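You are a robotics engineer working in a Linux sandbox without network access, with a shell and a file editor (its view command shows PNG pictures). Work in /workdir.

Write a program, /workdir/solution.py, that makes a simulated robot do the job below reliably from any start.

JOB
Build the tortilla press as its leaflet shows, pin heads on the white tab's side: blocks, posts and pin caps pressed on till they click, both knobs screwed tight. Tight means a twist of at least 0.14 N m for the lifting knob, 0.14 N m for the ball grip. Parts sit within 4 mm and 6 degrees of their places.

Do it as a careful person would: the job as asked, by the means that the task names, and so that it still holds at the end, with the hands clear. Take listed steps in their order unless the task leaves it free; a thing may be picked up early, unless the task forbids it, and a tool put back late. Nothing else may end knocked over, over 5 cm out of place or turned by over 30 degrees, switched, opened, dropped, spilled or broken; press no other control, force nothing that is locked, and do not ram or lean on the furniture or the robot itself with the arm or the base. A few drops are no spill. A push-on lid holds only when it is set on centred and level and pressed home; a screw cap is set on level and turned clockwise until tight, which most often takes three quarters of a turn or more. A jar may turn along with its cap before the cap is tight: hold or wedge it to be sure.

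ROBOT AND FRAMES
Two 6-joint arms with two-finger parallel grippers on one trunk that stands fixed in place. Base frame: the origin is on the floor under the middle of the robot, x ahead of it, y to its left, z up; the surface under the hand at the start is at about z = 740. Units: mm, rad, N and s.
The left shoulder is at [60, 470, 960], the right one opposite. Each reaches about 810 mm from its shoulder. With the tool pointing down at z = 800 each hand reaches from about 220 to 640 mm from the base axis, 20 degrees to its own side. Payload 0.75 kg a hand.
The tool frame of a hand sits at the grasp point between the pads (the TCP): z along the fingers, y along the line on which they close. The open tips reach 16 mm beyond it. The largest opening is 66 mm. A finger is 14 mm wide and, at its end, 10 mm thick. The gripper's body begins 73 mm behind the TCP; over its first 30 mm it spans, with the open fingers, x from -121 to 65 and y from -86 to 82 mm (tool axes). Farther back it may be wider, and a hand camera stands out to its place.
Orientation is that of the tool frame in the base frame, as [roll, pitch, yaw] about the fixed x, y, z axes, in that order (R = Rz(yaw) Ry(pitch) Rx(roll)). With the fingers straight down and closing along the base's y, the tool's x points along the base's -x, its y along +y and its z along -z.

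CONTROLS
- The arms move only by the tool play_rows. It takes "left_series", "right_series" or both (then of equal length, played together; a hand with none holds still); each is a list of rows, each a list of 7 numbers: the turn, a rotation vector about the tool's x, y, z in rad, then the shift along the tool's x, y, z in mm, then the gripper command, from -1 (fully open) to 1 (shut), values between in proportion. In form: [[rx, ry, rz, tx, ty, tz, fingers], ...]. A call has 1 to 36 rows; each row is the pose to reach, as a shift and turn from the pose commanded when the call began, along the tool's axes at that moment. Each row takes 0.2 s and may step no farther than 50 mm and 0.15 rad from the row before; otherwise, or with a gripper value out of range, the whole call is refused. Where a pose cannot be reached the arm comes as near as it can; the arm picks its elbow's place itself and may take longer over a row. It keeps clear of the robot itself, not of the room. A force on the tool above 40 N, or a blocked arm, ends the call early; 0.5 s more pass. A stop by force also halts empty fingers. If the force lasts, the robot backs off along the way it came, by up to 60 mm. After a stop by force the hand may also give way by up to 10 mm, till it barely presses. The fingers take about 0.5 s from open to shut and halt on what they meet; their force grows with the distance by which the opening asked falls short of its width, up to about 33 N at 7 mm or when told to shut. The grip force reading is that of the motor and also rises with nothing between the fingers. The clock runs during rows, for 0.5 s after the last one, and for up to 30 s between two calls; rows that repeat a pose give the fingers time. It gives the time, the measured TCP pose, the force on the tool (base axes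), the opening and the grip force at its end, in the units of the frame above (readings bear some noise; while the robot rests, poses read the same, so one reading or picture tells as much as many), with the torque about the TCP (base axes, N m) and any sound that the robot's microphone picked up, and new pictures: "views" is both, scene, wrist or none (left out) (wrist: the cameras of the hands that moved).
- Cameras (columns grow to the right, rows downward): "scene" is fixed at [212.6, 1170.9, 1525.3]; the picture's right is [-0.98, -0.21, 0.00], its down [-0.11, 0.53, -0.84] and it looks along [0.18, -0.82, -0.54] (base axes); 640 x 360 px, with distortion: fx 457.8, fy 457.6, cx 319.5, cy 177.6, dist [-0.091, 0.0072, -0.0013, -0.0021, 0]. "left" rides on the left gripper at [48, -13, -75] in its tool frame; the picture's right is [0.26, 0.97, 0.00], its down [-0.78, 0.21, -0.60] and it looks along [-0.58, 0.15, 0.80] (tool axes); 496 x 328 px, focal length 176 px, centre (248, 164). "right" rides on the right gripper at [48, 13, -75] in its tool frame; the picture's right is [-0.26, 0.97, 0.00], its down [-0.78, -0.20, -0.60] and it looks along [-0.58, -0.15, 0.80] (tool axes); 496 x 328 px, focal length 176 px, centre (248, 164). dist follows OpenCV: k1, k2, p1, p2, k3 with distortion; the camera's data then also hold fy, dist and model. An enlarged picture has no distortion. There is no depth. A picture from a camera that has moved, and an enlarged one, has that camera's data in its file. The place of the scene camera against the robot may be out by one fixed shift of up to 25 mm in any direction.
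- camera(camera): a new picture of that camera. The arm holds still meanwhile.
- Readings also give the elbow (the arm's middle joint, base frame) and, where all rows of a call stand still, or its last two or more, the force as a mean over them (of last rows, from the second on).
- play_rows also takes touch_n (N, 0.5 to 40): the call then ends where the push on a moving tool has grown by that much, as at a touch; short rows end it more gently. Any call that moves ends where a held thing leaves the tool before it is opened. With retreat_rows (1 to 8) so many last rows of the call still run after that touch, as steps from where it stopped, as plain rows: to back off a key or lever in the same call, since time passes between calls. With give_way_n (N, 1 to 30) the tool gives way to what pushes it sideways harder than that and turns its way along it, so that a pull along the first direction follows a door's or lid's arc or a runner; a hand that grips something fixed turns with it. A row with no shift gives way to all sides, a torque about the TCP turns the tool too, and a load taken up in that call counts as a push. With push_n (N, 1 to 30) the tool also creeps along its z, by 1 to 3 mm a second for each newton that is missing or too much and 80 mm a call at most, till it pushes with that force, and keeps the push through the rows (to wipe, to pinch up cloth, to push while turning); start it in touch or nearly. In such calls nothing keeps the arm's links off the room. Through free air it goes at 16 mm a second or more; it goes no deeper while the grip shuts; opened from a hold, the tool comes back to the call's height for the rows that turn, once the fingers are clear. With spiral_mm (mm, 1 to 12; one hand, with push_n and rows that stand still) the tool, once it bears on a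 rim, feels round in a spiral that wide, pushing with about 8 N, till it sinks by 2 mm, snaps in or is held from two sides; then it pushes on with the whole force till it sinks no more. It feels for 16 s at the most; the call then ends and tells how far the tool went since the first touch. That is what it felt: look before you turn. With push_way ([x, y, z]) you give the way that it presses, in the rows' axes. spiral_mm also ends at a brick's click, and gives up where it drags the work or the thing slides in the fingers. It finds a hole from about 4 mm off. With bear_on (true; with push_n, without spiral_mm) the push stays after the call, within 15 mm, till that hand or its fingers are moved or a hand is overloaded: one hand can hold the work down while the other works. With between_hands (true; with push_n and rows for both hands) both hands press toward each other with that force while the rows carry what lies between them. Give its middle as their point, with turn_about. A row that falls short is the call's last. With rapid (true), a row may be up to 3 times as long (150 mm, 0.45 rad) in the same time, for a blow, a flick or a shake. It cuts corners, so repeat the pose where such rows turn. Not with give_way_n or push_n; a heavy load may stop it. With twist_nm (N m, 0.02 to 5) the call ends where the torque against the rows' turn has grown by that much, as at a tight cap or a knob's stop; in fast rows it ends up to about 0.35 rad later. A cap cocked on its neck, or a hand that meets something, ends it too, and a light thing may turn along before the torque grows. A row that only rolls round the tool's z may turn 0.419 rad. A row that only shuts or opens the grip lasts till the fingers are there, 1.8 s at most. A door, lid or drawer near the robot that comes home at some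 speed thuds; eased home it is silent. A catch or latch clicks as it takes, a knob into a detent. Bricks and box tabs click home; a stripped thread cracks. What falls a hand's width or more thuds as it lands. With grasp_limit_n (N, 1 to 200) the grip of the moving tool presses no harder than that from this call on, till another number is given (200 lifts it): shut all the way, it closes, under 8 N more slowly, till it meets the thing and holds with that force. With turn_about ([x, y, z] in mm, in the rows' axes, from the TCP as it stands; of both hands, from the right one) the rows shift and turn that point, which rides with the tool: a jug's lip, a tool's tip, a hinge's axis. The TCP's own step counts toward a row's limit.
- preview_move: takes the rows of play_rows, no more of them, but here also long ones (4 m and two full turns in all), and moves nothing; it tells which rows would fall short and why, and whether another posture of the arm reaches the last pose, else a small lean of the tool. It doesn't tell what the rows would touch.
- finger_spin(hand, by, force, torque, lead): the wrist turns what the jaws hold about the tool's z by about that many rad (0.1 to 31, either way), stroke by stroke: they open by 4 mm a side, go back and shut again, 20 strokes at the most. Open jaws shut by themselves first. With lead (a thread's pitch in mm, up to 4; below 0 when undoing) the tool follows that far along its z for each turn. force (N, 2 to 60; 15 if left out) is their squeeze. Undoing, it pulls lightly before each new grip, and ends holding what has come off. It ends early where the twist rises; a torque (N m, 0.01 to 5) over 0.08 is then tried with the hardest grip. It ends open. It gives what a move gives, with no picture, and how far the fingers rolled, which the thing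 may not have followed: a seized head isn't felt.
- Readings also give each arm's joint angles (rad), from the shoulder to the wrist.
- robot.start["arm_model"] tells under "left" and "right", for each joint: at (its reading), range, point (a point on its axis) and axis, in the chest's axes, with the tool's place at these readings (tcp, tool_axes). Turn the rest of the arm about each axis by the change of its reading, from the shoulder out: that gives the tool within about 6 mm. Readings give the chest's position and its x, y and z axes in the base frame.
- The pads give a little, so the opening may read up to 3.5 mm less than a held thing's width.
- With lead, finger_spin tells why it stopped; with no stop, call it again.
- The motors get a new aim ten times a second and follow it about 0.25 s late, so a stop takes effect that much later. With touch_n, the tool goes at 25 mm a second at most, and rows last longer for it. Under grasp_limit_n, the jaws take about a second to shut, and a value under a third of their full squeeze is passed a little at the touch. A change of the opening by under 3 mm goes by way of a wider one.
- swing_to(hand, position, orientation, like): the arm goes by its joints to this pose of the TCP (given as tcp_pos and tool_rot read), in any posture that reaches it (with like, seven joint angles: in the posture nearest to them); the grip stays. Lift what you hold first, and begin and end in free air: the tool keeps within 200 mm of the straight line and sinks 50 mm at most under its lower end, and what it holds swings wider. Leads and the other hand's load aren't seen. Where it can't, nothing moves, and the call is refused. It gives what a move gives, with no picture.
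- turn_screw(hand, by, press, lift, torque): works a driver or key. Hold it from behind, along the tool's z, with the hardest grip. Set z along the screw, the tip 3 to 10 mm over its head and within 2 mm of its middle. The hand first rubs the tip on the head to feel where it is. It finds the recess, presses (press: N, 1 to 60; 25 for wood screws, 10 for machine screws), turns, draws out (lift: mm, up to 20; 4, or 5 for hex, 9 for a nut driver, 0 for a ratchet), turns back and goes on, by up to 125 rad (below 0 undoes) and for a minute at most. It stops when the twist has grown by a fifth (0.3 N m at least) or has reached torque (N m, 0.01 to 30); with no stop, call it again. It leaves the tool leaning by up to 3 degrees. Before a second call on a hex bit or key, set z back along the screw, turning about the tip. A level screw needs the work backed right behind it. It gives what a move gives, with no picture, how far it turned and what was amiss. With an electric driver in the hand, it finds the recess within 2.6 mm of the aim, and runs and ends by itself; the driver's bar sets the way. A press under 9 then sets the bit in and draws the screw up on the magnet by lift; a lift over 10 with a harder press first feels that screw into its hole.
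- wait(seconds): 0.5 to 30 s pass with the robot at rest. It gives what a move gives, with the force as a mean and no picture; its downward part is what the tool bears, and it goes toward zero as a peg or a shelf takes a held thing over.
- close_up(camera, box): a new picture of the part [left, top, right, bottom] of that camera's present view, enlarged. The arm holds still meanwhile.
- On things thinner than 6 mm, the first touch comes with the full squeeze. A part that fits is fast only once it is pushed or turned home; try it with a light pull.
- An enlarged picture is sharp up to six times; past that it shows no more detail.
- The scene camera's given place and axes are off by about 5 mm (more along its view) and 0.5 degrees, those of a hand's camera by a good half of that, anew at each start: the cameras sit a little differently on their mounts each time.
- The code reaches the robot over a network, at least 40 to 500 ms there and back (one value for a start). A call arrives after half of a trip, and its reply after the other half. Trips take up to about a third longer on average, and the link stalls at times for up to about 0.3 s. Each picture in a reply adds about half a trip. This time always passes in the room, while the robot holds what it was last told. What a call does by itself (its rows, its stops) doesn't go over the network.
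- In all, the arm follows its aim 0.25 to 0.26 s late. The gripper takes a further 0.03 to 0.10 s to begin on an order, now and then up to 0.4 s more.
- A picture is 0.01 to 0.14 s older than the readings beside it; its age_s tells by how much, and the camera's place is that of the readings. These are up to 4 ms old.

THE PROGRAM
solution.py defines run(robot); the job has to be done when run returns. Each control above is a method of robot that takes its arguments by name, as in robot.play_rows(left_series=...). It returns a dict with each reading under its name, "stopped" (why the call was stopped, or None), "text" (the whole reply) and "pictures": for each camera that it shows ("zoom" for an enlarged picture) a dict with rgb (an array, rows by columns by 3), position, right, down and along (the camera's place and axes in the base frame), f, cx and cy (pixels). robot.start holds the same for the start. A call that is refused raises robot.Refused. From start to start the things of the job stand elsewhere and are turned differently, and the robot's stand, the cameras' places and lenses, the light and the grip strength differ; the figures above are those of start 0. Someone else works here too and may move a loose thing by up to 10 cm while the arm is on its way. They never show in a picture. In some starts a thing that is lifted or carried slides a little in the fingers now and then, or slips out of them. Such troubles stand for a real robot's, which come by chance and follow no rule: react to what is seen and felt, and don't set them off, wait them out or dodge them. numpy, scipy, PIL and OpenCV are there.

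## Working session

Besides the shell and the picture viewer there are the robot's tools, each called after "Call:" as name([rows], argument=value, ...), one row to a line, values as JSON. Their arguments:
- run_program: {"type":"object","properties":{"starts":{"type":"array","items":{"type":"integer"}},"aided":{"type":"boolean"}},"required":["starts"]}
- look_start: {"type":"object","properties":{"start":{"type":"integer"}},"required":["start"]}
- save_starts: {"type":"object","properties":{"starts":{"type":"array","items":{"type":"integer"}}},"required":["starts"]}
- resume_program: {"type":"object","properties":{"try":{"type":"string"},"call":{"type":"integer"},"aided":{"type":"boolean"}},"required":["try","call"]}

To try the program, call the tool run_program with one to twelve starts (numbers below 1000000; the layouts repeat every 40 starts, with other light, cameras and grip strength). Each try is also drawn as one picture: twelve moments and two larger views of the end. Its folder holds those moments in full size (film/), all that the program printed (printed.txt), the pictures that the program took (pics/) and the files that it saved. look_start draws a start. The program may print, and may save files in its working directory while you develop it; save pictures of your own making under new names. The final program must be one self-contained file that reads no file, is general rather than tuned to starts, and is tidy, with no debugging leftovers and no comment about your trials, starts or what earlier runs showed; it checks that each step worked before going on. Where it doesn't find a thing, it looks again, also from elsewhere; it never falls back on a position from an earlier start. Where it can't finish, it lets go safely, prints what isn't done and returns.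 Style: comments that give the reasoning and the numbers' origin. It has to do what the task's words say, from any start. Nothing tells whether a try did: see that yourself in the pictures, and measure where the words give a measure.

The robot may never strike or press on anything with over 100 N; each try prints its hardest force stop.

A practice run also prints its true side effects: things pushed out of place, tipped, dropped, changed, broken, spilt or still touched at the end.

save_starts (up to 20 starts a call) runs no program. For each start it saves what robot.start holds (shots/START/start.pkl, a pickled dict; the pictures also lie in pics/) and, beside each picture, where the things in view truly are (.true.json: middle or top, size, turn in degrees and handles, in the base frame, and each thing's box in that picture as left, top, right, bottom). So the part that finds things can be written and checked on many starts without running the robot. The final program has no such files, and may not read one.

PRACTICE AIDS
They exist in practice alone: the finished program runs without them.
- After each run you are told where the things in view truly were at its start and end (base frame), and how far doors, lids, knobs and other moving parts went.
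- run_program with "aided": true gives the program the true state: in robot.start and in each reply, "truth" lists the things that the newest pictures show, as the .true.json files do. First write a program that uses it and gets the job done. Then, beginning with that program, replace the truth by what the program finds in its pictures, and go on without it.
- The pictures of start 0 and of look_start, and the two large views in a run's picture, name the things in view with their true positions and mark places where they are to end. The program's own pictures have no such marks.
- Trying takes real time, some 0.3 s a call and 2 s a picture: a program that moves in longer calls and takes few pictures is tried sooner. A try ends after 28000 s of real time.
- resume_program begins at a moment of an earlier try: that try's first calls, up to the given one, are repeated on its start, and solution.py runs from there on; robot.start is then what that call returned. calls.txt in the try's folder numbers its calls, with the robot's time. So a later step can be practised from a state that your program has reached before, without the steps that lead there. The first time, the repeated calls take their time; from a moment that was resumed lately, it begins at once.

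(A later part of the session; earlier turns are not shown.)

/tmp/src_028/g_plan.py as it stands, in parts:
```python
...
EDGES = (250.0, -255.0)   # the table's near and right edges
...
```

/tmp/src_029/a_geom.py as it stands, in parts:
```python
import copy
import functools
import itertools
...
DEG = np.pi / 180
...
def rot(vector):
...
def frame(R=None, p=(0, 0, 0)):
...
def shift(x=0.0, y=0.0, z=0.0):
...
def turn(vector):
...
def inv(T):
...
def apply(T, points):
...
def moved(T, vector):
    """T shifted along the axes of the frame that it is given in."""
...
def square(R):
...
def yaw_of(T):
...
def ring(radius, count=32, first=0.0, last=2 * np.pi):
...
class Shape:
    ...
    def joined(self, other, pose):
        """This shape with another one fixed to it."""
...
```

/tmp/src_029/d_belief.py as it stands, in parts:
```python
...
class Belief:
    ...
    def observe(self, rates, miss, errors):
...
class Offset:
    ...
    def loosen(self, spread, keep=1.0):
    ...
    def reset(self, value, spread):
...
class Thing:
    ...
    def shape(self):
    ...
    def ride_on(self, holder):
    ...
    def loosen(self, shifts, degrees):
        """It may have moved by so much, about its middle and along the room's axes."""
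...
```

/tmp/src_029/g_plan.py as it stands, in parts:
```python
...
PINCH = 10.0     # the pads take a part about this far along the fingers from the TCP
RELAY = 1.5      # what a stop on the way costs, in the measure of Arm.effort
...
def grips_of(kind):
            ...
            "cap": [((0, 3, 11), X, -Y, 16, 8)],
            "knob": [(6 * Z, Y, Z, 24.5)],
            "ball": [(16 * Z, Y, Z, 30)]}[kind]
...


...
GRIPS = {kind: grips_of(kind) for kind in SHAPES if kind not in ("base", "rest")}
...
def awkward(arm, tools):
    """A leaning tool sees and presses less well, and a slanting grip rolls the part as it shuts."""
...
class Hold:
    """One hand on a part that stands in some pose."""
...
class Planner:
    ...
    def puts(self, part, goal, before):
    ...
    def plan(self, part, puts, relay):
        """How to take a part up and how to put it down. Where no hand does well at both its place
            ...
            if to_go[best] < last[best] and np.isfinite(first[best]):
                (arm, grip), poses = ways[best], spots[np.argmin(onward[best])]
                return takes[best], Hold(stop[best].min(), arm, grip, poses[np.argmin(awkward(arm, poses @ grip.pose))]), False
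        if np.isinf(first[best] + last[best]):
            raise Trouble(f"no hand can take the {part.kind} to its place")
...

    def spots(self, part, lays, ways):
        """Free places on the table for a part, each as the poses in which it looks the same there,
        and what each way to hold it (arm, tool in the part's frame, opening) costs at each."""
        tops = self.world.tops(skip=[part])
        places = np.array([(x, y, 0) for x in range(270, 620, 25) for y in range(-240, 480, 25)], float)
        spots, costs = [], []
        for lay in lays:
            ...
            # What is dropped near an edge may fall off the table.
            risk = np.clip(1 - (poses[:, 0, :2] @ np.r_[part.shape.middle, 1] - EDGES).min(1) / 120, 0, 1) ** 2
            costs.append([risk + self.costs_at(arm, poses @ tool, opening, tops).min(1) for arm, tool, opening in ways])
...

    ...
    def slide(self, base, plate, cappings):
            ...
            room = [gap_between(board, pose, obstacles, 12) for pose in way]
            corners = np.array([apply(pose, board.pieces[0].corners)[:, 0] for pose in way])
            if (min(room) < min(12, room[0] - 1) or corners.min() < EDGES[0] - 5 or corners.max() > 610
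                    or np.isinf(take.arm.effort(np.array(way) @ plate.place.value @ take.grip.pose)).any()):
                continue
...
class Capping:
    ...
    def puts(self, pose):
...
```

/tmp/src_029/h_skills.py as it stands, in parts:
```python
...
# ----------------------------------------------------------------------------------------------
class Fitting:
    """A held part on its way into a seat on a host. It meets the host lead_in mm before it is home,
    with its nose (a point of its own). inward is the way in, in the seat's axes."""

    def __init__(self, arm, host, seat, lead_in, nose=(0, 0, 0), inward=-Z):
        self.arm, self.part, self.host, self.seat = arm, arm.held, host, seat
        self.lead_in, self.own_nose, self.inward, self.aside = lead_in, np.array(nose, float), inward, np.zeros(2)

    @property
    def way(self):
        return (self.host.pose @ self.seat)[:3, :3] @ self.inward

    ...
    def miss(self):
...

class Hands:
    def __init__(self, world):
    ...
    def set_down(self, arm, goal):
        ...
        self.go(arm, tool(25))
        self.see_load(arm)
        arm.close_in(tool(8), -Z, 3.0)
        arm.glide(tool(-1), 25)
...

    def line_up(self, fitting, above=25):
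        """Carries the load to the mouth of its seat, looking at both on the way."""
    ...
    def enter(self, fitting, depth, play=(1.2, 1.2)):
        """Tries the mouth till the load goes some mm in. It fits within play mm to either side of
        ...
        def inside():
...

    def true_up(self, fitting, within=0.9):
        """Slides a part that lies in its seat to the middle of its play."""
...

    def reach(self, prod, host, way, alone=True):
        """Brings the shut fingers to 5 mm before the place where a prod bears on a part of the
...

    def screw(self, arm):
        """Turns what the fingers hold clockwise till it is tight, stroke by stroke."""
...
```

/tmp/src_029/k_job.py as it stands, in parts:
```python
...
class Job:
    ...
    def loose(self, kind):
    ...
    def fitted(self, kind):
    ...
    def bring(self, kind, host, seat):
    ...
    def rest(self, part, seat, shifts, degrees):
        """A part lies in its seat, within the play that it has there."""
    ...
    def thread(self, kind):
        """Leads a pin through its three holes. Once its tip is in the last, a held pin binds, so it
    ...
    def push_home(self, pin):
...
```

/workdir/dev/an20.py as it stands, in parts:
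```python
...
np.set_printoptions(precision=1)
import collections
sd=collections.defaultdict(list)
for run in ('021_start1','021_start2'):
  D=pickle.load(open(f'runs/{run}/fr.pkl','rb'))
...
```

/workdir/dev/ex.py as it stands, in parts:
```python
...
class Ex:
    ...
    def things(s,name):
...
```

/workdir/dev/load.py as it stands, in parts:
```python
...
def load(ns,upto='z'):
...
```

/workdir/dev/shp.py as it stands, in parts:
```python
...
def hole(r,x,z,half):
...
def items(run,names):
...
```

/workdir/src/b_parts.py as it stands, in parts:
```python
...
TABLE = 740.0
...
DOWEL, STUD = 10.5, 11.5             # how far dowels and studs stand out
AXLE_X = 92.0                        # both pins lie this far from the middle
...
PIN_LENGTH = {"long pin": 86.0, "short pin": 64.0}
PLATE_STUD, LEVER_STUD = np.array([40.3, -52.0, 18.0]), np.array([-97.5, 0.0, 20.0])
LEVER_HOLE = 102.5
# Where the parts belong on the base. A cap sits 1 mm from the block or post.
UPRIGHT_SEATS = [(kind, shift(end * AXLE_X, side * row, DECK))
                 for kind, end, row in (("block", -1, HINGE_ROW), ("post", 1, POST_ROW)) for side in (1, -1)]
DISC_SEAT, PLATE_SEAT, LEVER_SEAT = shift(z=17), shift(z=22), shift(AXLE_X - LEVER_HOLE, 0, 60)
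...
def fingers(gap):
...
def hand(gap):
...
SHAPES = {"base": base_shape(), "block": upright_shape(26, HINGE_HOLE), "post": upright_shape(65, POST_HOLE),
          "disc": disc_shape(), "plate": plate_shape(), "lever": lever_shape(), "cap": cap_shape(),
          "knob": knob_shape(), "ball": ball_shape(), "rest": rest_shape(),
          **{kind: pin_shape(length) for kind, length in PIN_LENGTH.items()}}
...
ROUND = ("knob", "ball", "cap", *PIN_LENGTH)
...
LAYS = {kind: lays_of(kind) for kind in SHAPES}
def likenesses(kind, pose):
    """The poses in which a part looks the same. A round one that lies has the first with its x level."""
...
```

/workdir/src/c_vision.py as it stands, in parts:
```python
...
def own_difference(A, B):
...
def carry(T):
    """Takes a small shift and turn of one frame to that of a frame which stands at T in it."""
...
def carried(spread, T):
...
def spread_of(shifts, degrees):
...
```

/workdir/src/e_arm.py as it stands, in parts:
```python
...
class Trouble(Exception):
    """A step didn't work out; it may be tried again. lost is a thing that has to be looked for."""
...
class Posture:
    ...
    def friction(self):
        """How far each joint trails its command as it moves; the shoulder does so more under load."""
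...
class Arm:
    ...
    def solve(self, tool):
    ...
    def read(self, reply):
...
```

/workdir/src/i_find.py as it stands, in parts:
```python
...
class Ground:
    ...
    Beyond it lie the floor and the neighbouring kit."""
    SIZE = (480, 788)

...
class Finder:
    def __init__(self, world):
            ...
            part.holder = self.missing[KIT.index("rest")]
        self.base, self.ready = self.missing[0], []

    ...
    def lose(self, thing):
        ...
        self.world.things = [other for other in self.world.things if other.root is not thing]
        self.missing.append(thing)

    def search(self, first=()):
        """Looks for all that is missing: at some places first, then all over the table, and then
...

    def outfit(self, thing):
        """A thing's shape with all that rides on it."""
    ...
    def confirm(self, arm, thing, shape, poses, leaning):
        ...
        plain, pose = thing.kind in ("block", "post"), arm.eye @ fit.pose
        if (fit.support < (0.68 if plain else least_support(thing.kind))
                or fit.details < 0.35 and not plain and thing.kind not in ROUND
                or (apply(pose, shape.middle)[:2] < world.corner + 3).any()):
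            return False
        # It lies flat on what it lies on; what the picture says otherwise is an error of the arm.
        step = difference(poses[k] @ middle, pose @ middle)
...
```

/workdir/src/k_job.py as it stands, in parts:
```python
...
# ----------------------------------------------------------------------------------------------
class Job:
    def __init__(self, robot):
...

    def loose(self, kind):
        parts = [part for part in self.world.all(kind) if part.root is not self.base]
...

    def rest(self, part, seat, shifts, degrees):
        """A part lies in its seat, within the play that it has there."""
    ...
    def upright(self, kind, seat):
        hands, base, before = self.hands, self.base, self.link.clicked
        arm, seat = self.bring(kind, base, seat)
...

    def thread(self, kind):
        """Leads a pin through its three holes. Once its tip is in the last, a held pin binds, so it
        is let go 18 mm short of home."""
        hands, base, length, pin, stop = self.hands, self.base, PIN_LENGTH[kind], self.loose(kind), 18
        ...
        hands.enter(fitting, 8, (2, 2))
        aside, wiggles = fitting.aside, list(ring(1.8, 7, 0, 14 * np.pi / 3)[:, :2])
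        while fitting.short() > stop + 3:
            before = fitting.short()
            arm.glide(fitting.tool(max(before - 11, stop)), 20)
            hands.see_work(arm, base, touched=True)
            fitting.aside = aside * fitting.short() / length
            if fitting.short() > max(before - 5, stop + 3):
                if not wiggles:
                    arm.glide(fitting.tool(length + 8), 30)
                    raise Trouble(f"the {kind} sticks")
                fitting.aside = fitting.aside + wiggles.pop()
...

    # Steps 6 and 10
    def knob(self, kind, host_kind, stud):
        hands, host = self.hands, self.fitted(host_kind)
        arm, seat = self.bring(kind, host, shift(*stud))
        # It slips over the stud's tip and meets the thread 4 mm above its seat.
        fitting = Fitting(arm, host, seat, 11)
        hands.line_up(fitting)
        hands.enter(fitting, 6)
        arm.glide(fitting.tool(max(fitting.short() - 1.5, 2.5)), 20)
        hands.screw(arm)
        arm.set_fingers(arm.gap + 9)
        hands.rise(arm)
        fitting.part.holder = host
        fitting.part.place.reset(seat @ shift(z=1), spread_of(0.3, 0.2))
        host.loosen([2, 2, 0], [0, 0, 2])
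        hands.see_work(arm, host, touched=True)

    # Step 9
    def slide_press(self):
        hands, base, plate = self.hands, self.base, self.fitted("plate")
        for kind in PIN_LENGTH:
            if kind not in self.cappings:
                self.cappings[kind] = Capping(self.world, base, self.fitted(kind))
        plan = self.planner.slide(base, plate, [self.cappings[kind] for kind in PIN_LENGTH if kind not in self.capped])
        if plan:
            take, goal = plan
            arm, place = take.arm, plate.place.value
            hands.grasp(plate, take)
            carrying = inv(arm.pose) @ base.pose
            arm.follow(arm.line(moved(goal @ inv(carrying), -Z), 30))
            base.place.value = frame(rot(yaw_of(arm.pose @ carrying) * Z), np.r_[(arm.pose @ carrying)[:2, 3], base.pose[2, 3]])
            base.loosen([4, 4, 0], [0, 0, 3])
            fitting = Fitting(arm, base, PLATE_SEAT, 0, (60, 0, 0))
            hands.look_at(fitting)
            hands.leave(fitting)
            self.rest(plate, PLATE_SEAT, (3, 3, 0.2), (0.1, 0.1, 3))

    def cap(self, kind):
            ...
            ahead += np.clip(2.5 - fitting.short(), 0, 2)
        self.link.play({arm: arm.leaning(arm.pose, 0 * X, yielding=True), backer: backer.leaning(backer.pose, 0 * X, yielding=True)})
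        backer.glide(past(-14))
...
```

View /tmp/m.png

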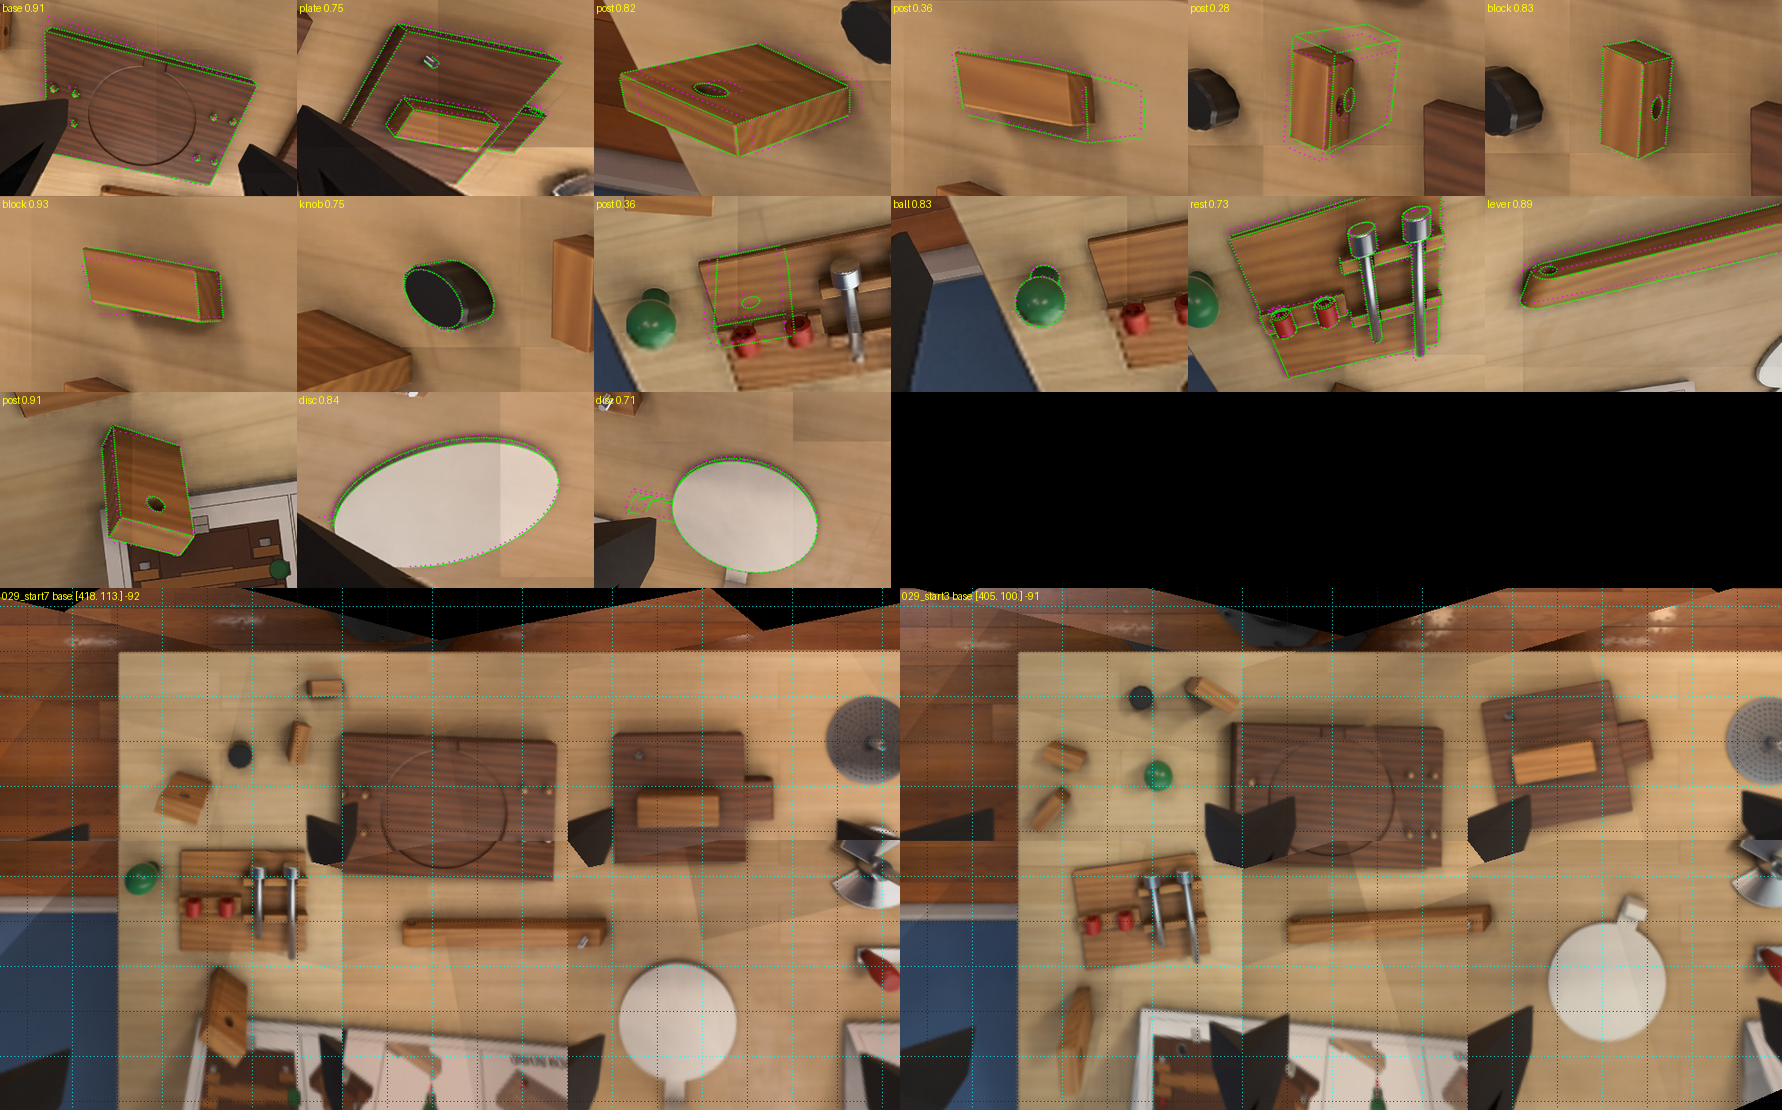

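```bash
cd /workdir; cat > dev/ed.py <<'E'
def sub(p,*pairs):
    p='/workdir/'+p; s=open(p).read()
    for a,b in zip(pairs[::2],pairs[1::2]):
        assert s.count(a)==1,(p,a,s.count(a)); s=s.replace(a,b)
    open(p,'w').write(s)
def cut(p,a,b,new):
    p='/workdir/'+p; s=open(p).read(); i=s.index(a); j=s.index(b,i+1) if b else len(s); open(p,'w').write(s[:i]+new+s[j:])
E
cd dev; python3 - <<'E'
from ed import *
sub('src/i_find.py','SIZE = (480, 788)','SIZE = (532, 788)',
'self.base, self.ready = self.missing[0], []','self.base, self.ready, self.hints = self.missing[0], [], {}',
'''        if (fit.support < (0.68 if plain else least_support(thing.kind))
                or fit.details < 0.35 and not plain and thing.kind not in ROUND
                or (apply(pose, shape.middle)[:2] < world.corner + 3).any()):
            return False
''','''        if fit.support < least_support(thing.kind) or (apply(pose, shape.middle)[:2] < world.corner + 3).any():
            return False
        self.hints[thing] = apply(pose, shape.pieces[0].middle)
        if fit.support < 0.68 if plain else fit.details < 0.35 and thing.kind not in ROUND:
            return False
''',
'''        self.missing.append(thing)
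''','''        self.missing.append(thing)
        self.hints[thing] = thing.middle
''')
cut('src/i_find.py','    def search(','    def outfit','''    def search(self, fallen=False):
        """Looks for all that is missing: where it was last or nearly seen, then all over the table,
        then from other sides, and at last for parts that lie askew."""
        world = self.world
        for count, (heading, step) in enumerate([(0, 0), (50, 45), (-50, -45)]):
            places = [(self.hints.pop(thing)[:2], 260, heading + more)
                      for thing in self.missing if thing in self.hints for more in (0, 90)]
            places += [(world.corner + station + (step / 2, step), 330, heading) for station in STATIONS]
            for place, distance, turned in places:
                arm = self.missing and world.overlook((*place, TABLE), distance, world.arms, turned)
                if arm:
                    self.scan(arm, self.missing, fallen or count > 0, count > 1)
        if self.missing:
            raise Trouble("can't find the " + ", ".join(thing.kind for thing in self.missing))

''')
sub('src/i_find.py','''            places = [(self.hints.pop(thing)[:2], 260, heading + more)
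''','''            places = [(self.hints[thing][:2], 260, heading + more)
''')

# planner
sub('src/g_plan.py',
'''                (arm, grip), poses = ways[best], spots[np.argmin(onward[best])]
                return takes[best], Hold(stop[best].min(), arm, grip, poses[np.argmin(awkward(arm, poses @ grip.pose))]), False
''','''                arm, grip = ways[best]
                for k in np.argsort(onward[best])[:min(150, np.count_nonzero(onward[best] < last[best]))]:
                    taker, next_grip = ways[np.argmin(stop[:, k] + to_go)]
                    pose = self.roomy(part, spots[k], arm, grip.pose, grip.opening)
                    if pose is not None and self.roomy(part, spots[k], taker, next_grip.pose, next_grip.opening) is not None:
                        return takes[best], Hold(stop[best, k], arm, grip, pose), False
''',
'''    def spots(self, part, lays, ways):
''','''    def roomy(self, part, poses, arm, tool, opening):
        """The handiest of some poses of a part in which the hand on it stays 12 mm from all else."""
        costs, obstacles = awkward(arm, poses @ tool), self.world.obstacles(skip=[part])
        for k in np.argsort(costs):
            if costs[k] < min(costs.min() + 1, np.inf) and gap_between(hand(round(opening)), poses[k] @ tool, obstacles, 12) >= 12:
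                return poses[k]
        return None

    def aside(self, arm, shun):
        """A place for a load, held as it is now; near the hand, but not near some points."""
        part = arm.load
        pose, opening = likenesses(part.kind, part.pose)[0], min(arm.gap + 12, OPEN)
        tool, lays = inv(pose) @ arm.pose, sorted(LAYS[part.kind], key=lambda lay: -lay[2, :3] @ pose[2, :3])
        spots, (costs,) = self.spots(part, lays, [(arm, tool, opening)])
        places = np.array([poses[0, :3, 3] for poses in spots])
        costs += np.linalg.norm(places - part.middle, axis=1) / 250 + 2 * (np.abs([poses[0, 2, 2] for poses in spots]
                                                                                  - LAYS[part.kind][0][2, 2]) > 0.3)
        costs += sum(3 * (np.linalg.norm(places - point, axis=1) < reach + part.shape.reach) for point, reach in shun)
        for k in np.argsort(costs)[:min(300, np.isfinite(costs).sum())]:
            spot = self.roomy(part, spots[k], arm, tool, opening)
            if spot is not None:
                return spot @ inv(pose) @ part.pose
        raise Trouble(f"there is no room to put the {part.kind} down")

    def stroke(self, part):
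        """The hold for screwing a knob, and how far the wrist can roll to either side from it. The
        fingers, 4 mm open, keep as far from the rest of the press as leaves a useful stroke."""
        grip, obstacles, best = GRIPS[part.kind][0], self.world.obstacles(skip=[part]), (Hold(), 0.0)
        step, poses = np.pi / 12, likenesses(part.kind, part.pose)
        rooms = np.array([nearest(hand(round(grip.width + 9)), moved(pose @ grip.pose, -6 * Z), obstacles, 9) for pose in poses])
        for arm in self.world.arms:
            costs, rolls = awkward(arm, poses @ grip.pose), arm.angles(poses @ grip.pose)[:, 5]
            for k, half in itertools.product(range(24), range(1, 7)):
                span = np.arange(k - half, k + half + 1) % 24
                cost = costs[span].mean() + 4 / half + ((9 - rooms[span].min()) / 4) ** 2
                if rooms[span].min() > 1.5 and np.ptp(rolls[span]) < 4 and cost < best[0].cost:
                    best = (Hold(cost, arm, grip, poses[k]), half * step)
        if best[0].arm is None:
            raise Trouble(f"there is no room to turn the {part.kind}")
        return best

    def spots(self, part, lays, ways):
''',
'''        places = np.array([(x, y, 0) for x in range(270, 620, 25) for y in range(-240, 480, 25)], float)
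''','''        places = np.array([(*self.world.corner + (x, y), 0) for x in range(35, 380, 25) for y in range(35, 750, 25)])
''',
'- EDGES).min(1) / 120','- self.world.corner).min(1) / 120',
'''            corners = np.array([apply(pose, board.pieces[0].corners)[:, 0] for pose in way])
            if (min(room) < min(12, room[0] - 1) or corners.min() < EDGES[0] - 5 or corners.max() > 610
''','''            corners = np.array([apply(pose, board.pieces[0].corners)[:, :2] for pose in way]) - world.corner
            if (min(room) < min(12, room[0] - 1) or corners.min() < min(20, corners[0].min() - 1) or corners[..., 0].max() > 375
''',
'"knob": [(6 * Z, Y, Z, 24.5)]','"knob": [(7 * Z, Y, Z, 24.5)]')

cut('src/h_skills.py','class Fitting:','    @property','''class Fitting:
    """A held part on its way into a seat on a host. It meets the host lead_in mm before it is home,
    with its nose (a point of its own). inward is the way in, in the seat's axes."""

    def __init__(self, arm, host, seat, lead_in, nose=(0, 0, 0), inward=-Z):
        self.arm, self.part, self.host, self.seat = arm, arm.held, host, seat
        self.lead_in, self.own_nose, self.inward, self.aside = lead_in, np.array(nose, float), inward, np.zeros(2)
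        arm.fitting = self

''')
cut('src/h_skills.py','class Hands:','    def line_up(','''def lay(part, seat):
    """A part lies level at its seat's height, and has shifted and turned there by an unknown bit."""
    off = inv(seat) @ part.place.value
    part.place.reset(seat @ frame(rot(yaw_of(off) * Z), (*off[:2, 3], 0)), spread_of([2, 2, 0.2], [0.1, 0.1, 1.5]))


class Hands:
    def __init__(self, world):
        self.world, self.planner = world, Planner(world)

    def go(self, arm, goal, alone=True):
        if alone:
            self.world.park(self.world.other(arm))
        self.world.travel(arm, goal)

    def rise(self, arm, height=50):
        arm.glide(arm.raised(arm.pose, arm.pose[2, 3] + height))

    def spot(self, arm, part):
        if not self.world.see(arm, part):
            raise Trouble(f"the {part.kind} is not where it was", lost=part)

    # Taking and leaving
    def straddle(self, part, take):
        """Brings the open fingers down round a part. Gives the tool's pose in the part's frame."""
        arm, grip = take.arm, take.grip
        hold = inv(part.pose) @ take.pose @ grip.pose
        arm.opening = grip.opening
        self.go(arm, moved(part.pose @ hold, 55 * Z))
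        if part.holder:
            self.see_work(arm, part.holder)
        self.spot(arm, part)
        # The fingertips wait above all that they might brush while the hand is lined up.
        narrow, obstacles = hand(round(max(grip.width - 12, 0))), self.world.obstacles()
        clear = next((lift for lift in range(15, 55, 4)
                      if gap_between(narrow, moved(part.pose @ hold, lift * Z), obstacles, 5) >= 5), 55)
        arm.close_in(moved(part.pose @ hold, clear * Z), -Z, 3.0)
        self.spot(arm, part)
        arm.close_in(moved(part.pose @ hold, clear * Z), -Z, 1.2)
        arm.glide(part.pose @ hold)
        return hold

    def grasp(self, part, take):
        """Shuts the fingers on a part where it stands."""
        arm, grip, hold = take.arm, take.grip, self.straddle(part, take)
        arm.set_fingers(0, grasp_limit_n=200)
        if not -4.5 < arm.gap - grip.width < 2:
            raise Trouble(f"the fingers missed the {part.kind}", lost=part)
        arm.held, arm.hold, arm.taken_from = part, hold @ inv(grip.pose) @ grip.square.pose, part.holder
        part.ride_on(arm)
        if grip is not grip.square:
            part.place.reset(inv(arm.hold), carried(spread_of(2, 2), inv(arm.hold @ shift(z=PINCH))))
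        # The pads centre the part and square it to their faces.
        at_pads = arm.hold @ shift(z=PINCH)
        part.place.loosen(carried(spread_of([0.7, 3, 0.5], [5, 2, 8]), inv(at_pads)))
        pose, rates = part.place.value @ at_pads, carry(at_pads) @ part.place.rates
        self.world.belief.observe(rates[[1, 3, 5]], own_difference(pose, shift(z=PINCH))[[1, 3, 5]], [0.3, 0.8 * DEG, 0.8 * DEG])

    def pick(self, part, take):
        self.grasp(part, take)
        take.arm.load = part
        self.rise(take.arm, 30)
        self.check_load(take.arm)

    def see_load(self, arm):
        """Parts slide along the pads and swing between them, now and then by much."""
        world, part, pads = self.world, arm.held, shift(z=PINCH)

        def slack(shifts, degrees):
            return carried(spread_of([shifts, 0.1, shifts], [0.2, degrees, 0.2]), inv(pads) @ part.place.value)

        for shifts, degrees in ((0.5, 1.5), (4, 10)):
            part.place.loosen(slack(shifts, degrees))
            if world.see(arm, part):
                return True
        down = -arm.pose[2, :3] * [1, 0, 1]
        places = [shift(*drop * down) @ pads @ turn(degrees * DEG * Y) @ inv(pads) @ inv(arm.hold)
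                  for drop in (0, 10, 22) for degrees in (0, 25, -25, 55, -55, 85, -85)]
        picture = arm.shoot(np.vstack([apply(arm.pose @ place, part.shape.corners) for place in places]), 5)
        guesses = [(arm.pose @ place, slack(4, 10) + spread_of(0.5, 0.3)) for place in places]
        _, fit = world.best_of(arm, part, part.shape, picture, guesses)
        if fit.support < least_support(part.kind):
            return False
        part.place.reset(arm.mount.value @ fit.pose, spread_of(1, 2))
        return world.see(arm, part)

    def check_load(self, arm):
        if not self.see_load(arm):
            raise Trouble(f"the {arm.held.kind} can't be seen in the fingers")
        slip = own_difference(shift(z=PINCH), arm.held.place.value @ arm.hold @ shift(z=PINCH))
        if np.linalg.norm(slip[:3]) > 9 or abs(slip[4]) > 15 * DEG:
            raise Trouble(f"the {arm.held.kind} has slid in the fingers")

    def let_go(self, arm, holder=None, room=8):
        arm.held.ride_on(holder)
        arm.held = arm.load = None
        arm.set_fingers(arm.gap + room)

    def fetch(self, part, host, puts):
        """Gets a part into a hand that can do one of these puts. Gives the hand, and the seat on
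        the host as the part is turned."""
        seats = [inv(host.pose) @ put.pose for put in puts]
        for stops in range(6):
            take, put, direct = self.planner.plan(part, puts, RELAY * (1 + stops))
            alike = inv(take.pose) @ part.pose
            self.pick(part, take)
            if direct:
                return take.arm, seats[puts.index(put)] @ alike
            self.set_down(take.arm, put.pose @ alike)
        raise Trouble(f"the {part.kind} didn't get to the right hand")

    def set_down(self, arm, goal):
        part, planned = arm.load, arm.load.place.value

        def tool(above):
            return moved(goal, above * Z) @ inv(part.place.value)

        self.go(arm, tool(25))
        self.see_load(arm)
        if np.linalg.norm(own_difference(inv(planned), inv(part.place.value)) * [1, 1, 1, 40, 40, 40]) > 10:
            raise Trouble(f"the {part.kind} has slid in the fingers")
        arm.close_in(tool(8), -Z, 3.0)
        arm.glide(tool(-1), 25)
        self.let_go(arm, room=12)
        self.rise(arm, 55)
        part.place.reset(moved(goal, (part.pose - goal)[:3, 3] * [1, 1, 0]), 0 * np.eye(6))
        part.loosen([4, 4, 1], [1, 1, 4])
        self.spot(arm, part)

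    def withdraw(self, arm):
        """After some trouble: takes a load back out of its seat, lets go of anything else, and rises."""
        fitting = arm.fitting
        if arm.load:
            if fitting and fitting.part is arm.load and np.linalg.norm(fitting.miss()) < fitting.lead_in + 10:
                arm.glide(moved(arm.pose, min(fitting.short() - fitting.lead_in - 10, 0) * fitting.way), 30)
        elif arm.held:
            self.let_go(arm, arm.taken_from)
        elif arm.opening < arm.gap - EMPTY:
            arm.set_fingers(arm.gap + 8)
        arm.fitting = None
        if arm.pose[2, 3] < TABLE + 150:
            self.rise(arm, 25 if arm.load else 60)

    # Fitting
    def see_work(self, arm, host, touched=False):
        """The press slides under 3 N, so after a touch it may stand anywhere near its old place."""
        if host.holder:
            self.see_work(arm, host.holder, touched)
        for shifts, degrees in ((1.5, 0.7) if touched else (0, 0), (5, 2.5), (12, 6))[:2 if host.holder else 3]:
            host.loosen([shifts, shifts, 0], [0, 0, degrees])
            # The load may hide nearly all of it.
            if self.world.see(arm, host) or self.world.in_sight(arm, host) < 100:
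                return
        raise Trouble(f"the {host.kind} is not where it was", lost=host)

    def look_at(self, fitting, touched=False):
        self.see_work(fitting.arm, fitting.host, touched)
        self.check_load(fitting.arm)

''')
sub('src/h_skills.py','''                self.see_load(arm)
            if inside():''','''                self.check_load(arm)
            if inside():''')
cut('src/h_skills.py','    def true_up(','    def reach(','''    def true_up(self, fitting, within=(0.9, 0.9)):
        """Slides a part that lies in its seat to the middle of its play."""
        fitting.aside = np.zeros(2)
        for _ in range(5):
            fitting.arm.glide(fitting.tool(-1.5), 20)
            self.look_at(fitting, touched=True)
            if (np.abs(fitting.miss()[:2]) < within).all():
                return
            fitting.aside = np.clip(fitting.aside - 0.6 * fitting.miss()[:2], -2.5, 2.5)

    def leave(self, fitting):
        """Lets go of a part that lies in its seat, and looks at it from above, past the open fingers."""
        arm, part = fitting.arm, fitting.part
        self.let_go(arm, fitting.host)
        lay(part, fitting.seat)
        self.rise(arm)
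        arm.opening = OPEN
        self.rise(arm)
        self.see_work(arm, fitting.host, touched=True)
        self.spot(arm, part)

''')
cut('src/h_skills.py','    def screw(',None,'''    def screw(self, part):
        """Turns a knob that stands on its stud clockwise till it is tight, stroke by stroke."""
        take, half = self.planner.stroke(part)
        arm, height = take.arm, part.place.value[2, 3] - STUDS[part.kind][2]
        hold = self.straddle(part, take)
        axis, middle, turned = (part.pose @ hold)[:3, 3], arm.command, 0.0

        def roll(opening, squeeze, angle, step, **options):
            """The first row lasts till the fingers are there."""
            arm.opening, start = opening, own_difference(middle, arm.command)[5]
            angles = np.linspace(start, angle, int(abs(angle - start) / step) + 2)
            arm.play([arm.command] * 2 + [middle @ turn(a * Z) for a in angles], grasp_limit_n=squeeze, **options)
            if not opening and abs(arm.gap - take.grip.width) > 4:
                raise Trouble(f"the fingers missed the {part.kind}", lost=part)
            return own_difference(middle, Posture(arm, arm.q).tool)[5]

        def tighten():
            """Small steps with the hardest grip, for as long as the twist says that the knob is down."""
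            twists = [0.0]
            for angle in np.arange(0.06 - half, half, 0.03):
                arm.opening = 0.0
                arm.play([arm.command] + [middle @ turn(angle * Z)] * 2, grasp_limit_n=200)
                twists.append(arm.twist)
                # Where the pads slip before that much, a long pull at nearly as much will do.
                if sum(twists[-2:]) / 2 >= TWIST or len(twists) > 12 and min(twists[-12:]) >= TWIST - 0.05:
                    return True
                if len(twists) > 4 and max(twists[-4:]) < 0.11:
                    return False
            return False

        # Running down, the grip is light, so that it slips before the thread can come to harm.
        resisted = False
        while turned < 2 * np.pi * (THREAD + 4) / PITCH:
            # The hand sinks with the knob, and is drawn back to the axis that friction takes it from.
            sunk = min(turned * PITCH / (2 * np.pi), max(height, 0))
            roll(take.grip.width + 9, 200, -half, 0.4)
            middle = moved(middle, np.clip(0.5 * (axis - sunk * Z - arm.pose[:3, 3]), -1.5, 1.5))
            if resisted:
                resisted, turned = False, turned + 0.3
                if tighten():
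                    arm.set_fingers(take.grip.width + 9)
                    return arm
            else:
                angle = roll(0.0, 240 / take.grip.width, half, 0.28, twist_nm=0.1)
                turned += angle + half
                resisted = arm.twist > 0.12 or angle < half - 0.15 or turned > 2 * np.pi * (height + 1) / PITCH
        raise Trouble(f"the {part.kind} doesn't get tight")


# 0.14 N m is asked for. The reading includes up to 0.07 N m of the wrist's friction.
TWIST = 0.26
''')
sub('src/b_parts.py','''LEVER_HOLE = 102.5
''','''STUDS = {"knob": PLATE_STUD, "ball": LEVER_STUD}
THREAD, PITCH = 6.0, 1.0             # a knob slips onto its stud till it is 6 turns from home
LEVER_HOLE = 102.5
''')

cut('src/k_job.py','class Job:','    def loose(','''# Plate and lever: their seat, their hole, and the point that swings farthest about it.
HINGED = {"plate": (PLATE_SEAT, (-AXLE_X, 0, 0), (60, 0, 0)), "lever": (LEVER_SEAT, (LEVER_HOLE, 0, 0), (-100, 0, 0))}


class Job:
    def __init__(self, robot):
        self.world = World(robot)
        self.hands, self.finder, self.link = Hands(self.world), Finder(self.world), self.world.link
        self.planner, self.base = self.hands.planner, self.finder.base
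        # The parts that have clicked home, by their seat; pins that are home and knobs that are tight.
        self.uprights, self.caps, self.fast = {}, {}, set()
        self.surveyed, self.straight, self.upset, self.lost, self.cappings = False, False, False, [], {}

    def to_do(self):
        """The steps that are not done yet: what each is called, its method and its arguments."""
        steps = [(self.surveyed, "find the parts", self.survey)]
        steps += [(k in self.uprights, f"press {kind} {k % 2 + 1} on", self.upright, k) for k, (kind, _) in enumerate(UPRIGHT_SEATS)]
        steps += [(self.fitted("disc"), "lay the disc in", self.disc),
                  (self.fitted("plate"), "lay the plate on", self.plate),
                  (self.fitted("long pin") in self.fast, "push the long pin in", self.pin, "long pin", "plate"),
                  (self.fitted("knob") in self.fast, "screw the lifting knob tight", self.knob, "knob", "plate"),
                  (self.fitted("lever"), "lay the lever between the posts", self.lever),
                  (self.fitted("short pin") in self.fast, "push the short pin in", self.pin, "short pin", "lever")]
        steps += [(kind in self.caps, f"cap the {kind}", self.cap, kind) for kind in PIN_LENGTH]
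        steps += [(self.fitted("ball") in self.fast, "screw the ball grip tight", self.knob, "ball", "lever"),
                  (self.straight and not self.clicks_short(), "set plate and lever straight", self.finish)]
        return [step for done, *step in steps if not done]

    def run(self):
        failures = collections.Counter()
        while self.to_do():
            name, step, *arguments = self.to_do()[0]
            if failures[name] >= 8:
                break
            try:
                if self.upset:
                    self.recover()
                elif self.clicks_short():
                    self.press_again()
                else:
                    step(*arguments)
            except Trouble as trouble:
                print(f"{name}: {trouble}")
                failures[name] += 1
                self.upset, self.lost = True, self.lost + [trouble.lost] * (trouble.lost not in (None, *self.lost))

    def stand_clear(self):
        for arm in sorted(self.world.arms, key=lambda arm: arm.pose[2, 3]):
            try:
                self.hands.withdraw(arm)
                if arm.load:
                    self.hands.set_down(arm, self.planner.aside(arm, []))
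                self.world.park(arm)
            except Trouble as trouble:
                print(f"clearing the {arm.side} hand: {trouble}")

    def survey(self):
        self.finder.survey()
        self.surveyed = True

    # Getting over troubles
    def recover(self):
        """Frees both hands and finds out where everything is now."""
        world, hands = self.world, self.hands
        for arm in world.arms:
            hands.withdraw(arm)
        for arm in world.arms:
            if arm.load:
                hands.see_load(arm)
                # What isn't where it was may be anywhere within 100 mm.
                hands.set_down(arm, self.planner.aside(arm, [(thing.middle, thing.shape.reach + 100) for thing in self.lost]))
        while self.lost:
            thing = self.lost[0]
            if thing in world.things and not self.look_again(thing):
                self.fast.discard(thing)
                self.finder.lose(thing)
            self.lost.pop(0)
        if self.surveyed:
            self.finder.search(fallen=True)
            self.review()
        self.upset = False

    def look_again(self, thing):
        """Whether a thing shows near its old place from some other side. What was dropped may lie
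        any way, and is searched for anew."""
        lowest = apply(thing.pose, thing.shape.corners)[:, 2].min()
        for heading in (0, 110, -110) if thing.holder or lowest < TABLE + 5 else ():
            arm = self.world.overlook(thing.middle, 130 + thing.shape.reach, self.world.arms, heading)
            thing.loosen([3, 3, 1], [0.5, 0.5, 3])
            if arm and thing.holder:
                self.hands.see_work(arm, thing.holder, touched=True)
            if arm and self.world.see(arm, thing):
                return True
            if not thing.holder:
                break
        return False

    def review(self):
        """Looks at the press from above, and at how plate and lever lie on it."""
        arm = self.world.overlook(self.base.middle + 30 * Z, 240, self.world.arms)
        if arm is None:
            raise Trouble("no camera gets above the press")
        self.hands.see_work(arm, self.base, touched=True)
        for kind, (seat, *_) in HINGED.items():
            if self.fitted(kind):
                lay(self.fitted(kind), seat)
                self.hands.see_work(arm, self.fitted(kind))
        return arm

    def clicks_short(self):
        return self.link.snaps - self.link.pops < len(self.uprights) + len(self.caps)

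    def mount(self):
        """Blocks and posts count as pieces of the base, and help to find it."""
        self.base.shape = SHAPES["base"]
        for part in self.uprights.values():
            self.base.shape = self.base.shape.joined(part.shape, part.place.value)

    def press_again(self):
        """Something has popped loose. The posts come first: a knock has most leverage on them."""
        hands, world = self.hands, self.world
        for k in sorted(self.uprights, reverse=True):
            part, seat, arm = self.uprights[k], self.uprights[k].place.value, self.review()
            self.uprights.pop(k)
            self.mount()
            part.place.reset(seat, spread_of([0.5, 0.5, 3], 2))
            if not world.see(arm, part) and world.in_sight(arm, part) > 120:
                world.things.append(part)
                raise Trouble(f"a {part.kind} has come off", lost=part)
            part.place.reset(seat, 0 * np.eye(6))
            self.uprights[k] = part
            self.mount()
            prod = self.planner.prod(part, part.pose, world.arms)
            past = hands.reach(prod, self.base, -Z)
            for distance in (2, 6, 10, 14):
                if self.clicks_short():
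                    prod.arm.glide(past(distance), 20)
            hands.rise(prod.arm)
            if not self.clicks_short():
                return
        # All four are down, so the sound was not theirs.
        print("something popped, but no block or post is loose")
        self.link.pops = self.link.snaps - len(self.uprights) - len(self.caps)

    # The parts
''')
cut('src/k_job.py','    def rest(','    def thread(','''    def offset(self, kind, point):
        """How far a point of the plate or the lever is from its place."""
        return apply(inv(HINGED[kind][0]) @ self.fitted(kind).place.value, point) - point

    # Steps 2 to 4, and 7
    def upright(self, k):
        hands, base, (kind, seat) = self.hands, self.base, UPRIGHT_SEATS[k]
        arm, seat = self.bring(kind, base, seat)
        fitting, before = Fitting(arm, base, seat, DOWEL), self.link.snaps
        hands.line_up(fitting)
        try:
            hands.enter(fitting, 6)
            for short in (0, -2, -4, -6, -9):
                if self.link.snaps == before:
                    arm.glide(fitting.tool(short), 20)
        finally:
            if self.link.snaps > before and arm.load:
                self.world.things.remove(fitting.part)
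                self.uprights[k], fitting.part.holder, arm.held, arm.load = fitting.part, base, None, None
                fitting.part.place.reset(seat, 0 * np.eye(6))
                self.mount()
        if k not in self.uprights:
            raise Trouble(f"the {kind} doesn't click home")
        arm.set_fingers(arm.gap + 8)
        hands.rise(arm)

    def disc(self):
        hands, base = self.hands, self.base
        arm, seat = self.bring("disc", base, DISC_SEAT)
        fitting = Fitting(arm, base, seat, 3)
        hands.line_up(fitting)
        arm.close_in(fitting.tool(7), fitting.way, 0.9, fitting.nose, tries=4)
        arm.glide(fitting.tool(-1), 20)
        # The recess is only 1.3 mm wider than the disc: rubbed round in it, the disc drops in.
        path = []
        for fitting.aside in [*ring(2.2, 8)[:, :2], np.zeros(2), np.zeros(2)]:
            path.append(arm.solve(fitting.tool(-1.5)))
        arm.follow(path)
        hands.leave(fitting)
        if np.linalg.norm(fitting.miss()[:2]) > 2.5:
            fitting.part.ride_on(None)
            raise Trouble("the disc is not in its recess")

    def plate(self):
        hands, base = self.hands, self.base
        arm, seat = self.bring("plate", base, PLATE_SEAT)
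        # The plate's back edge is only 4 mm from the blocks, so it comes down farther from them.
        fitting = Fitting(arm, base, seat, 24, HINGED["plate"][1])
        fitting.aside = np.array([-14.0, 0])
        hands.line_up(fitting, 45)
        fitting.aside = np.array([-1.5, 0])
        hands.enter(fitting, 10, (3, 1))
        hands.true_up(fitting)
        hands.leave(fitting)

    def lever(self):
        hands, base = self.hands, self.base
        arm, seat = self.bring("lever", base, LEVER_SEAT)
        fitting = Fitting(arm, base, seat, 25, HINGED["lever"][1])
        hands.line_up(fitting)
        hands.enter(fitting, 10, (3, 1))
        hands.true_up(fitting)
        hands.leave(fitting)

    def slide_true(self, kind, point, within):
        """Where a point of the plate or the lever is too far off along x or y, takes hold of the part
        where it lies, as near that point as may be, and slides it to its place."""
        part = self.fitted(kind)
        for _ in range(3):
            if (np.abs(self.offset(kind, point)[:2]) < within).all():
                return
            takes = self.planner.takes(part)
            if not takes:
                raise Trouble(f"no hand can take hold of the {kind}")
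            take = min(takes, key=lambda take: take.cost - take.grip.cost / 2 + abs(take.grip.pose[0, 3] - point[0]) / 70)
            self.hands.grasp(part, take)
            fitting = Fitting(take.arm, self.base, HINGED[kind][0], 0, point)
            self.hands.true_up(fitting, 0.7 * np.array(within))
            self.hands.leave(fitting)

    # Steps 5 and 8
    def pin(self, kind, hinged):
        if not self.fitted(kind):
            # The pin's tip is chamfered by 1.3 mm and has 0.85 mm of play in each hole.
            self.slide_true(hinged, HINGED[hinged][1], (1.3, 2))
            self.thread(kind, self.offset(hinged, HINGED[hinged][1])[0])
        self.push_home(self.fitted(kind))
        self.fast.add(self.fitted(kind))
        self.review()

''')
sub('src/k_job.py','def thread(self, kind):','def thread(self, kind, offset):',
'''        is let go 18 mm short of home."""''','''        is let go 18 mm short of home. offset is how far the middle hole lies off along x."""''',
'''        aside, wiggles = fitting.aside, list(ring(1.8, 7, 0, 14 * np.pi / 3)[:, :2])
''','''        aside, wiggles = fitting.aside, list(ring(1.8, 7, 0, 14 * np.pi / 3)[:, :2])
        middle = np.clip(offset, -0.8, 0.8) * seat[0, :2]
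''',
'''            fitting.aside = aside * fitting.short() / length
''','''            fitting.aside = (aside + middle) * fitting.short() / length
''',
'''                    arm.glide(fitting.tool(length + 8), 30)
''','')
cut('src/k_job.py','    # Steps 6 and 10','    # Step 9','''    # Steps 6 and 10
    def knob(self, kind, hinged):
        hands, host, seat = self.hands, self.fitted(hinged), shift(*STUDS[kind])
        if not self.fitted(kind):
            # Askew, the plate would leave the fingers no room beside the posts.
            self.slide_true(hinged, HINGED[hinged][2], (9, 3.5 if kind == "knob" else 9))
            arm, turned = self.bring(kind, host, seat)
            fitting = Fitting(arm, host, turned, STUD)
            hands.line_up(fitting)
            hands.enter(fitting, STUD - THREAD + 0.5)
            arm.glide(fitting.tool(THREAD - 1.5), 20)
            hands.let_go(arm, host, 9)
            fitting.part.place.reset(turned @ shift(z=THREAD), spread_of([0.4, 0.4, 1.5], [1.5, 1.5, 0.1]))
            hands.rise(arm)
            host.loosen([1, 1, 0], [0, 0, 1])
        part = self.fitted(kind)
        # Its height tells how far it has been turned, should that have been broken off.
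        part.place.reset(shift(*STUDS[kind][:2], part.place.value[2, 3]), spread_of([0.3, 0.3, 2.5], 0.1))
        try:
            arm = hands.screw(part)
        finally:
            host.loosen([2, 2, 0], [0, 0, 2])
        part.place.reset(seat @ shift(z=1), spread_of([0.3, 0.3, 2.5], 0.1))
        hands.rise(arm)
        hands.see_work(arm, host, touched=True)
        hands.spot(arm, part)
        if part.place.value[2, 3] > seat[2, 3] + 3:
            raise Trouble(f"the {kind} is stiff but not down")
        self.fast.add(part)
        self.review()

''')
sub('src/k_job.py','if kind not in self.capped])','if kind not in self.caps])',
'''            arm, place = take.arm, plate.place.value
''','''            arm = take.arm
''',
'''            fitting = Fitting(arm, base, PLATE_SEAT, 0, (60, 0, 0))
            hands.look_at(fitting)
            hands.leave(fitting)
            self.rest(plate, PLATE_SEAT, (3, 3, 0.2), (0.1, 0.1, 3))
''','''            fitting = Fitting(arm, base, PLATE_SEAT, 0, HINGED["plate"][2])
            hands.look_at(fitting)
            hands.leave(fitting)
            self.review()
''')
s=open('/workdir/src/k_job.py').read().replace('self.link.clicked','self.link.snaps'); open('/workdir/src/k_job.py','w').write(s)
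cut('src/k_job.py','        self.link.play({arm: arm.leaning(arm.pose',None,'''        self.link.play({each: each.leaning(each.pose, 0 * X, yielding=True) for each in (arm, backer)})
        if self.link.snaps > before:
            hands.let_go(arm, base, 6)
            self.caps[kind] = fitting.part
            fitting.part.place.reset(fitting.seat, spread_of(0.7, 0.5))
        backer.glide(past(-14))
        hands.rise(backer)
        if kind not in self.caps:
            raise Trouble(f"the cap doesn't click onto the {kind}")
        hands.rise(arm)

    def finish(self):
        """Plate and lever can swing by some degrees on their pins. The lever lies on the plate, so
        it is set straight last."""
        for kind, (_, _, point) in HINGED.items():
            self.review()
            self.slide_true(kind, point, (9, 2))
        self.review()
        for kind in HINGED:
            if np.abs(self.offset(kind, (0, 0, 0))).max() > 3:
                raise Trouble(f"the {kind} doesn't stay straight")
        self.straight = True


def run(robot):
    job = Job(robot)
    try:
        job.run()
    finally:
        job.stand_clear()
    if job.link.cracked:
        print("Something cracked on the way.")
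    print("Not done: " + "; ".join(name for name, *_ in job.to_do()) if job.to_do() else "The tortilla press is built.")
''')
sub('src/a_geom.py','import copy\n','import collections\nimport copy\n')
E
sed -n '/def slide_press/,/def finish/p' ../src/k_job.py
```

```text
    def slide_press(self):
        hands, base, plate = self.hands, self.base, self.fitted("plate")
        for kind in PIN_LENGTH:
            if kind not in self.cappings:
                self.cappings[kind] = Capping(self.world, base, self.fitted(kind))
        plan = self.planner.slide(base, plate, [self.cappings[kind] for kind in PIN_LENGTH if kind not in self.caps])
        if plan:
            take, goal = plan
            arm = take.arm
            hands.grasp(plate, take)
            carrying = inv(arm.pose) @ base.pose
            arm.follow(arm.line(moved(goal @ inv(carrying), -Z), 30))
            base.place.value = frame(rot(yaw_of(arm.pose @ carrying) * Z), np.r_[(arm.pose @ carrying)[:2, 3], base.pose[2, 3]])
            base.loosen([4, 4, 0], [0, 0, 3])
            fitting = Fitting(arm, base, PLATE_SEAT, 0, HINGED["plate"][2])
            hands.look_at(fitting)
            hands.leave(fitting)
            self.review()

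    def cap(self, kind):
        hands, base, pin = self.hands, self.base, self.fitted(kind)
        if kind not in self.cappings or self.cappings[kind].costs(base.pose[None]).min() > 3:
            self.slide_press()
        before = self.link.snaps
        arm, seat = hands.fetch(self.loose("cap"), base, self.cappings[kind].puts(base.pose))
        # The pin lies 0.8 mm under the holes' middle, and the cap goes 9 mm onto it.
        fitting = Fitting(arm, base, moved(seat, -0.8 * Z), 9)
        hands.line_up(fitting)
        home = base.pose @ PIN_SEATS[kind]
        prod = self.planner.prod(pin, home, [self.world.other(arm)], [(hand(22), fitting.tool(0))])
        backer, past = prod.arm, hands.reach(prod, base, Y, alone=False)
        backer.glide(past(0.5), 20)
        hands.enter(fitting, 5, (1.6, 1.6))
        # Both hands lean on the pin harder and harder. Till it clicks, the cap stands 4 mm farther
        # out; the hands share that, so that neither cap nor head bears on the wood.
        ahead = -1.0
        for force in (4, 7, 10, 13, 16, 19, 22, 25, 28):
            if self.link.snaps > before:
                break
            self.link.play({arm: arm.leaning(fitting.tool(1), force * fitting.way),
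                            backer: backer.leaning(past(ahead), -force * fitting.way, yielding=True)})
            ahead += np.clip(2.5 - fitting.short(), 0, 2)
        self.link.play({each: each.leaning(each.pose, 0 * X, yielding=True) for each in (arm, backer)})
        if self.link.snaps > before:
            hands.let_go(arm, base, 6)
            self.caps[kind] = fitting.part
            fitting.part.place.reset(fitting.seat, spread_of(0.7, 0.5))
        backer.glide(past(-14))
        hands.rise(backer)
        if kind not in self.caps:
            raise Trouble(f"the cap doesn't click onto the {kind}")
        hands.rise(arm)

    def finish(self):
```

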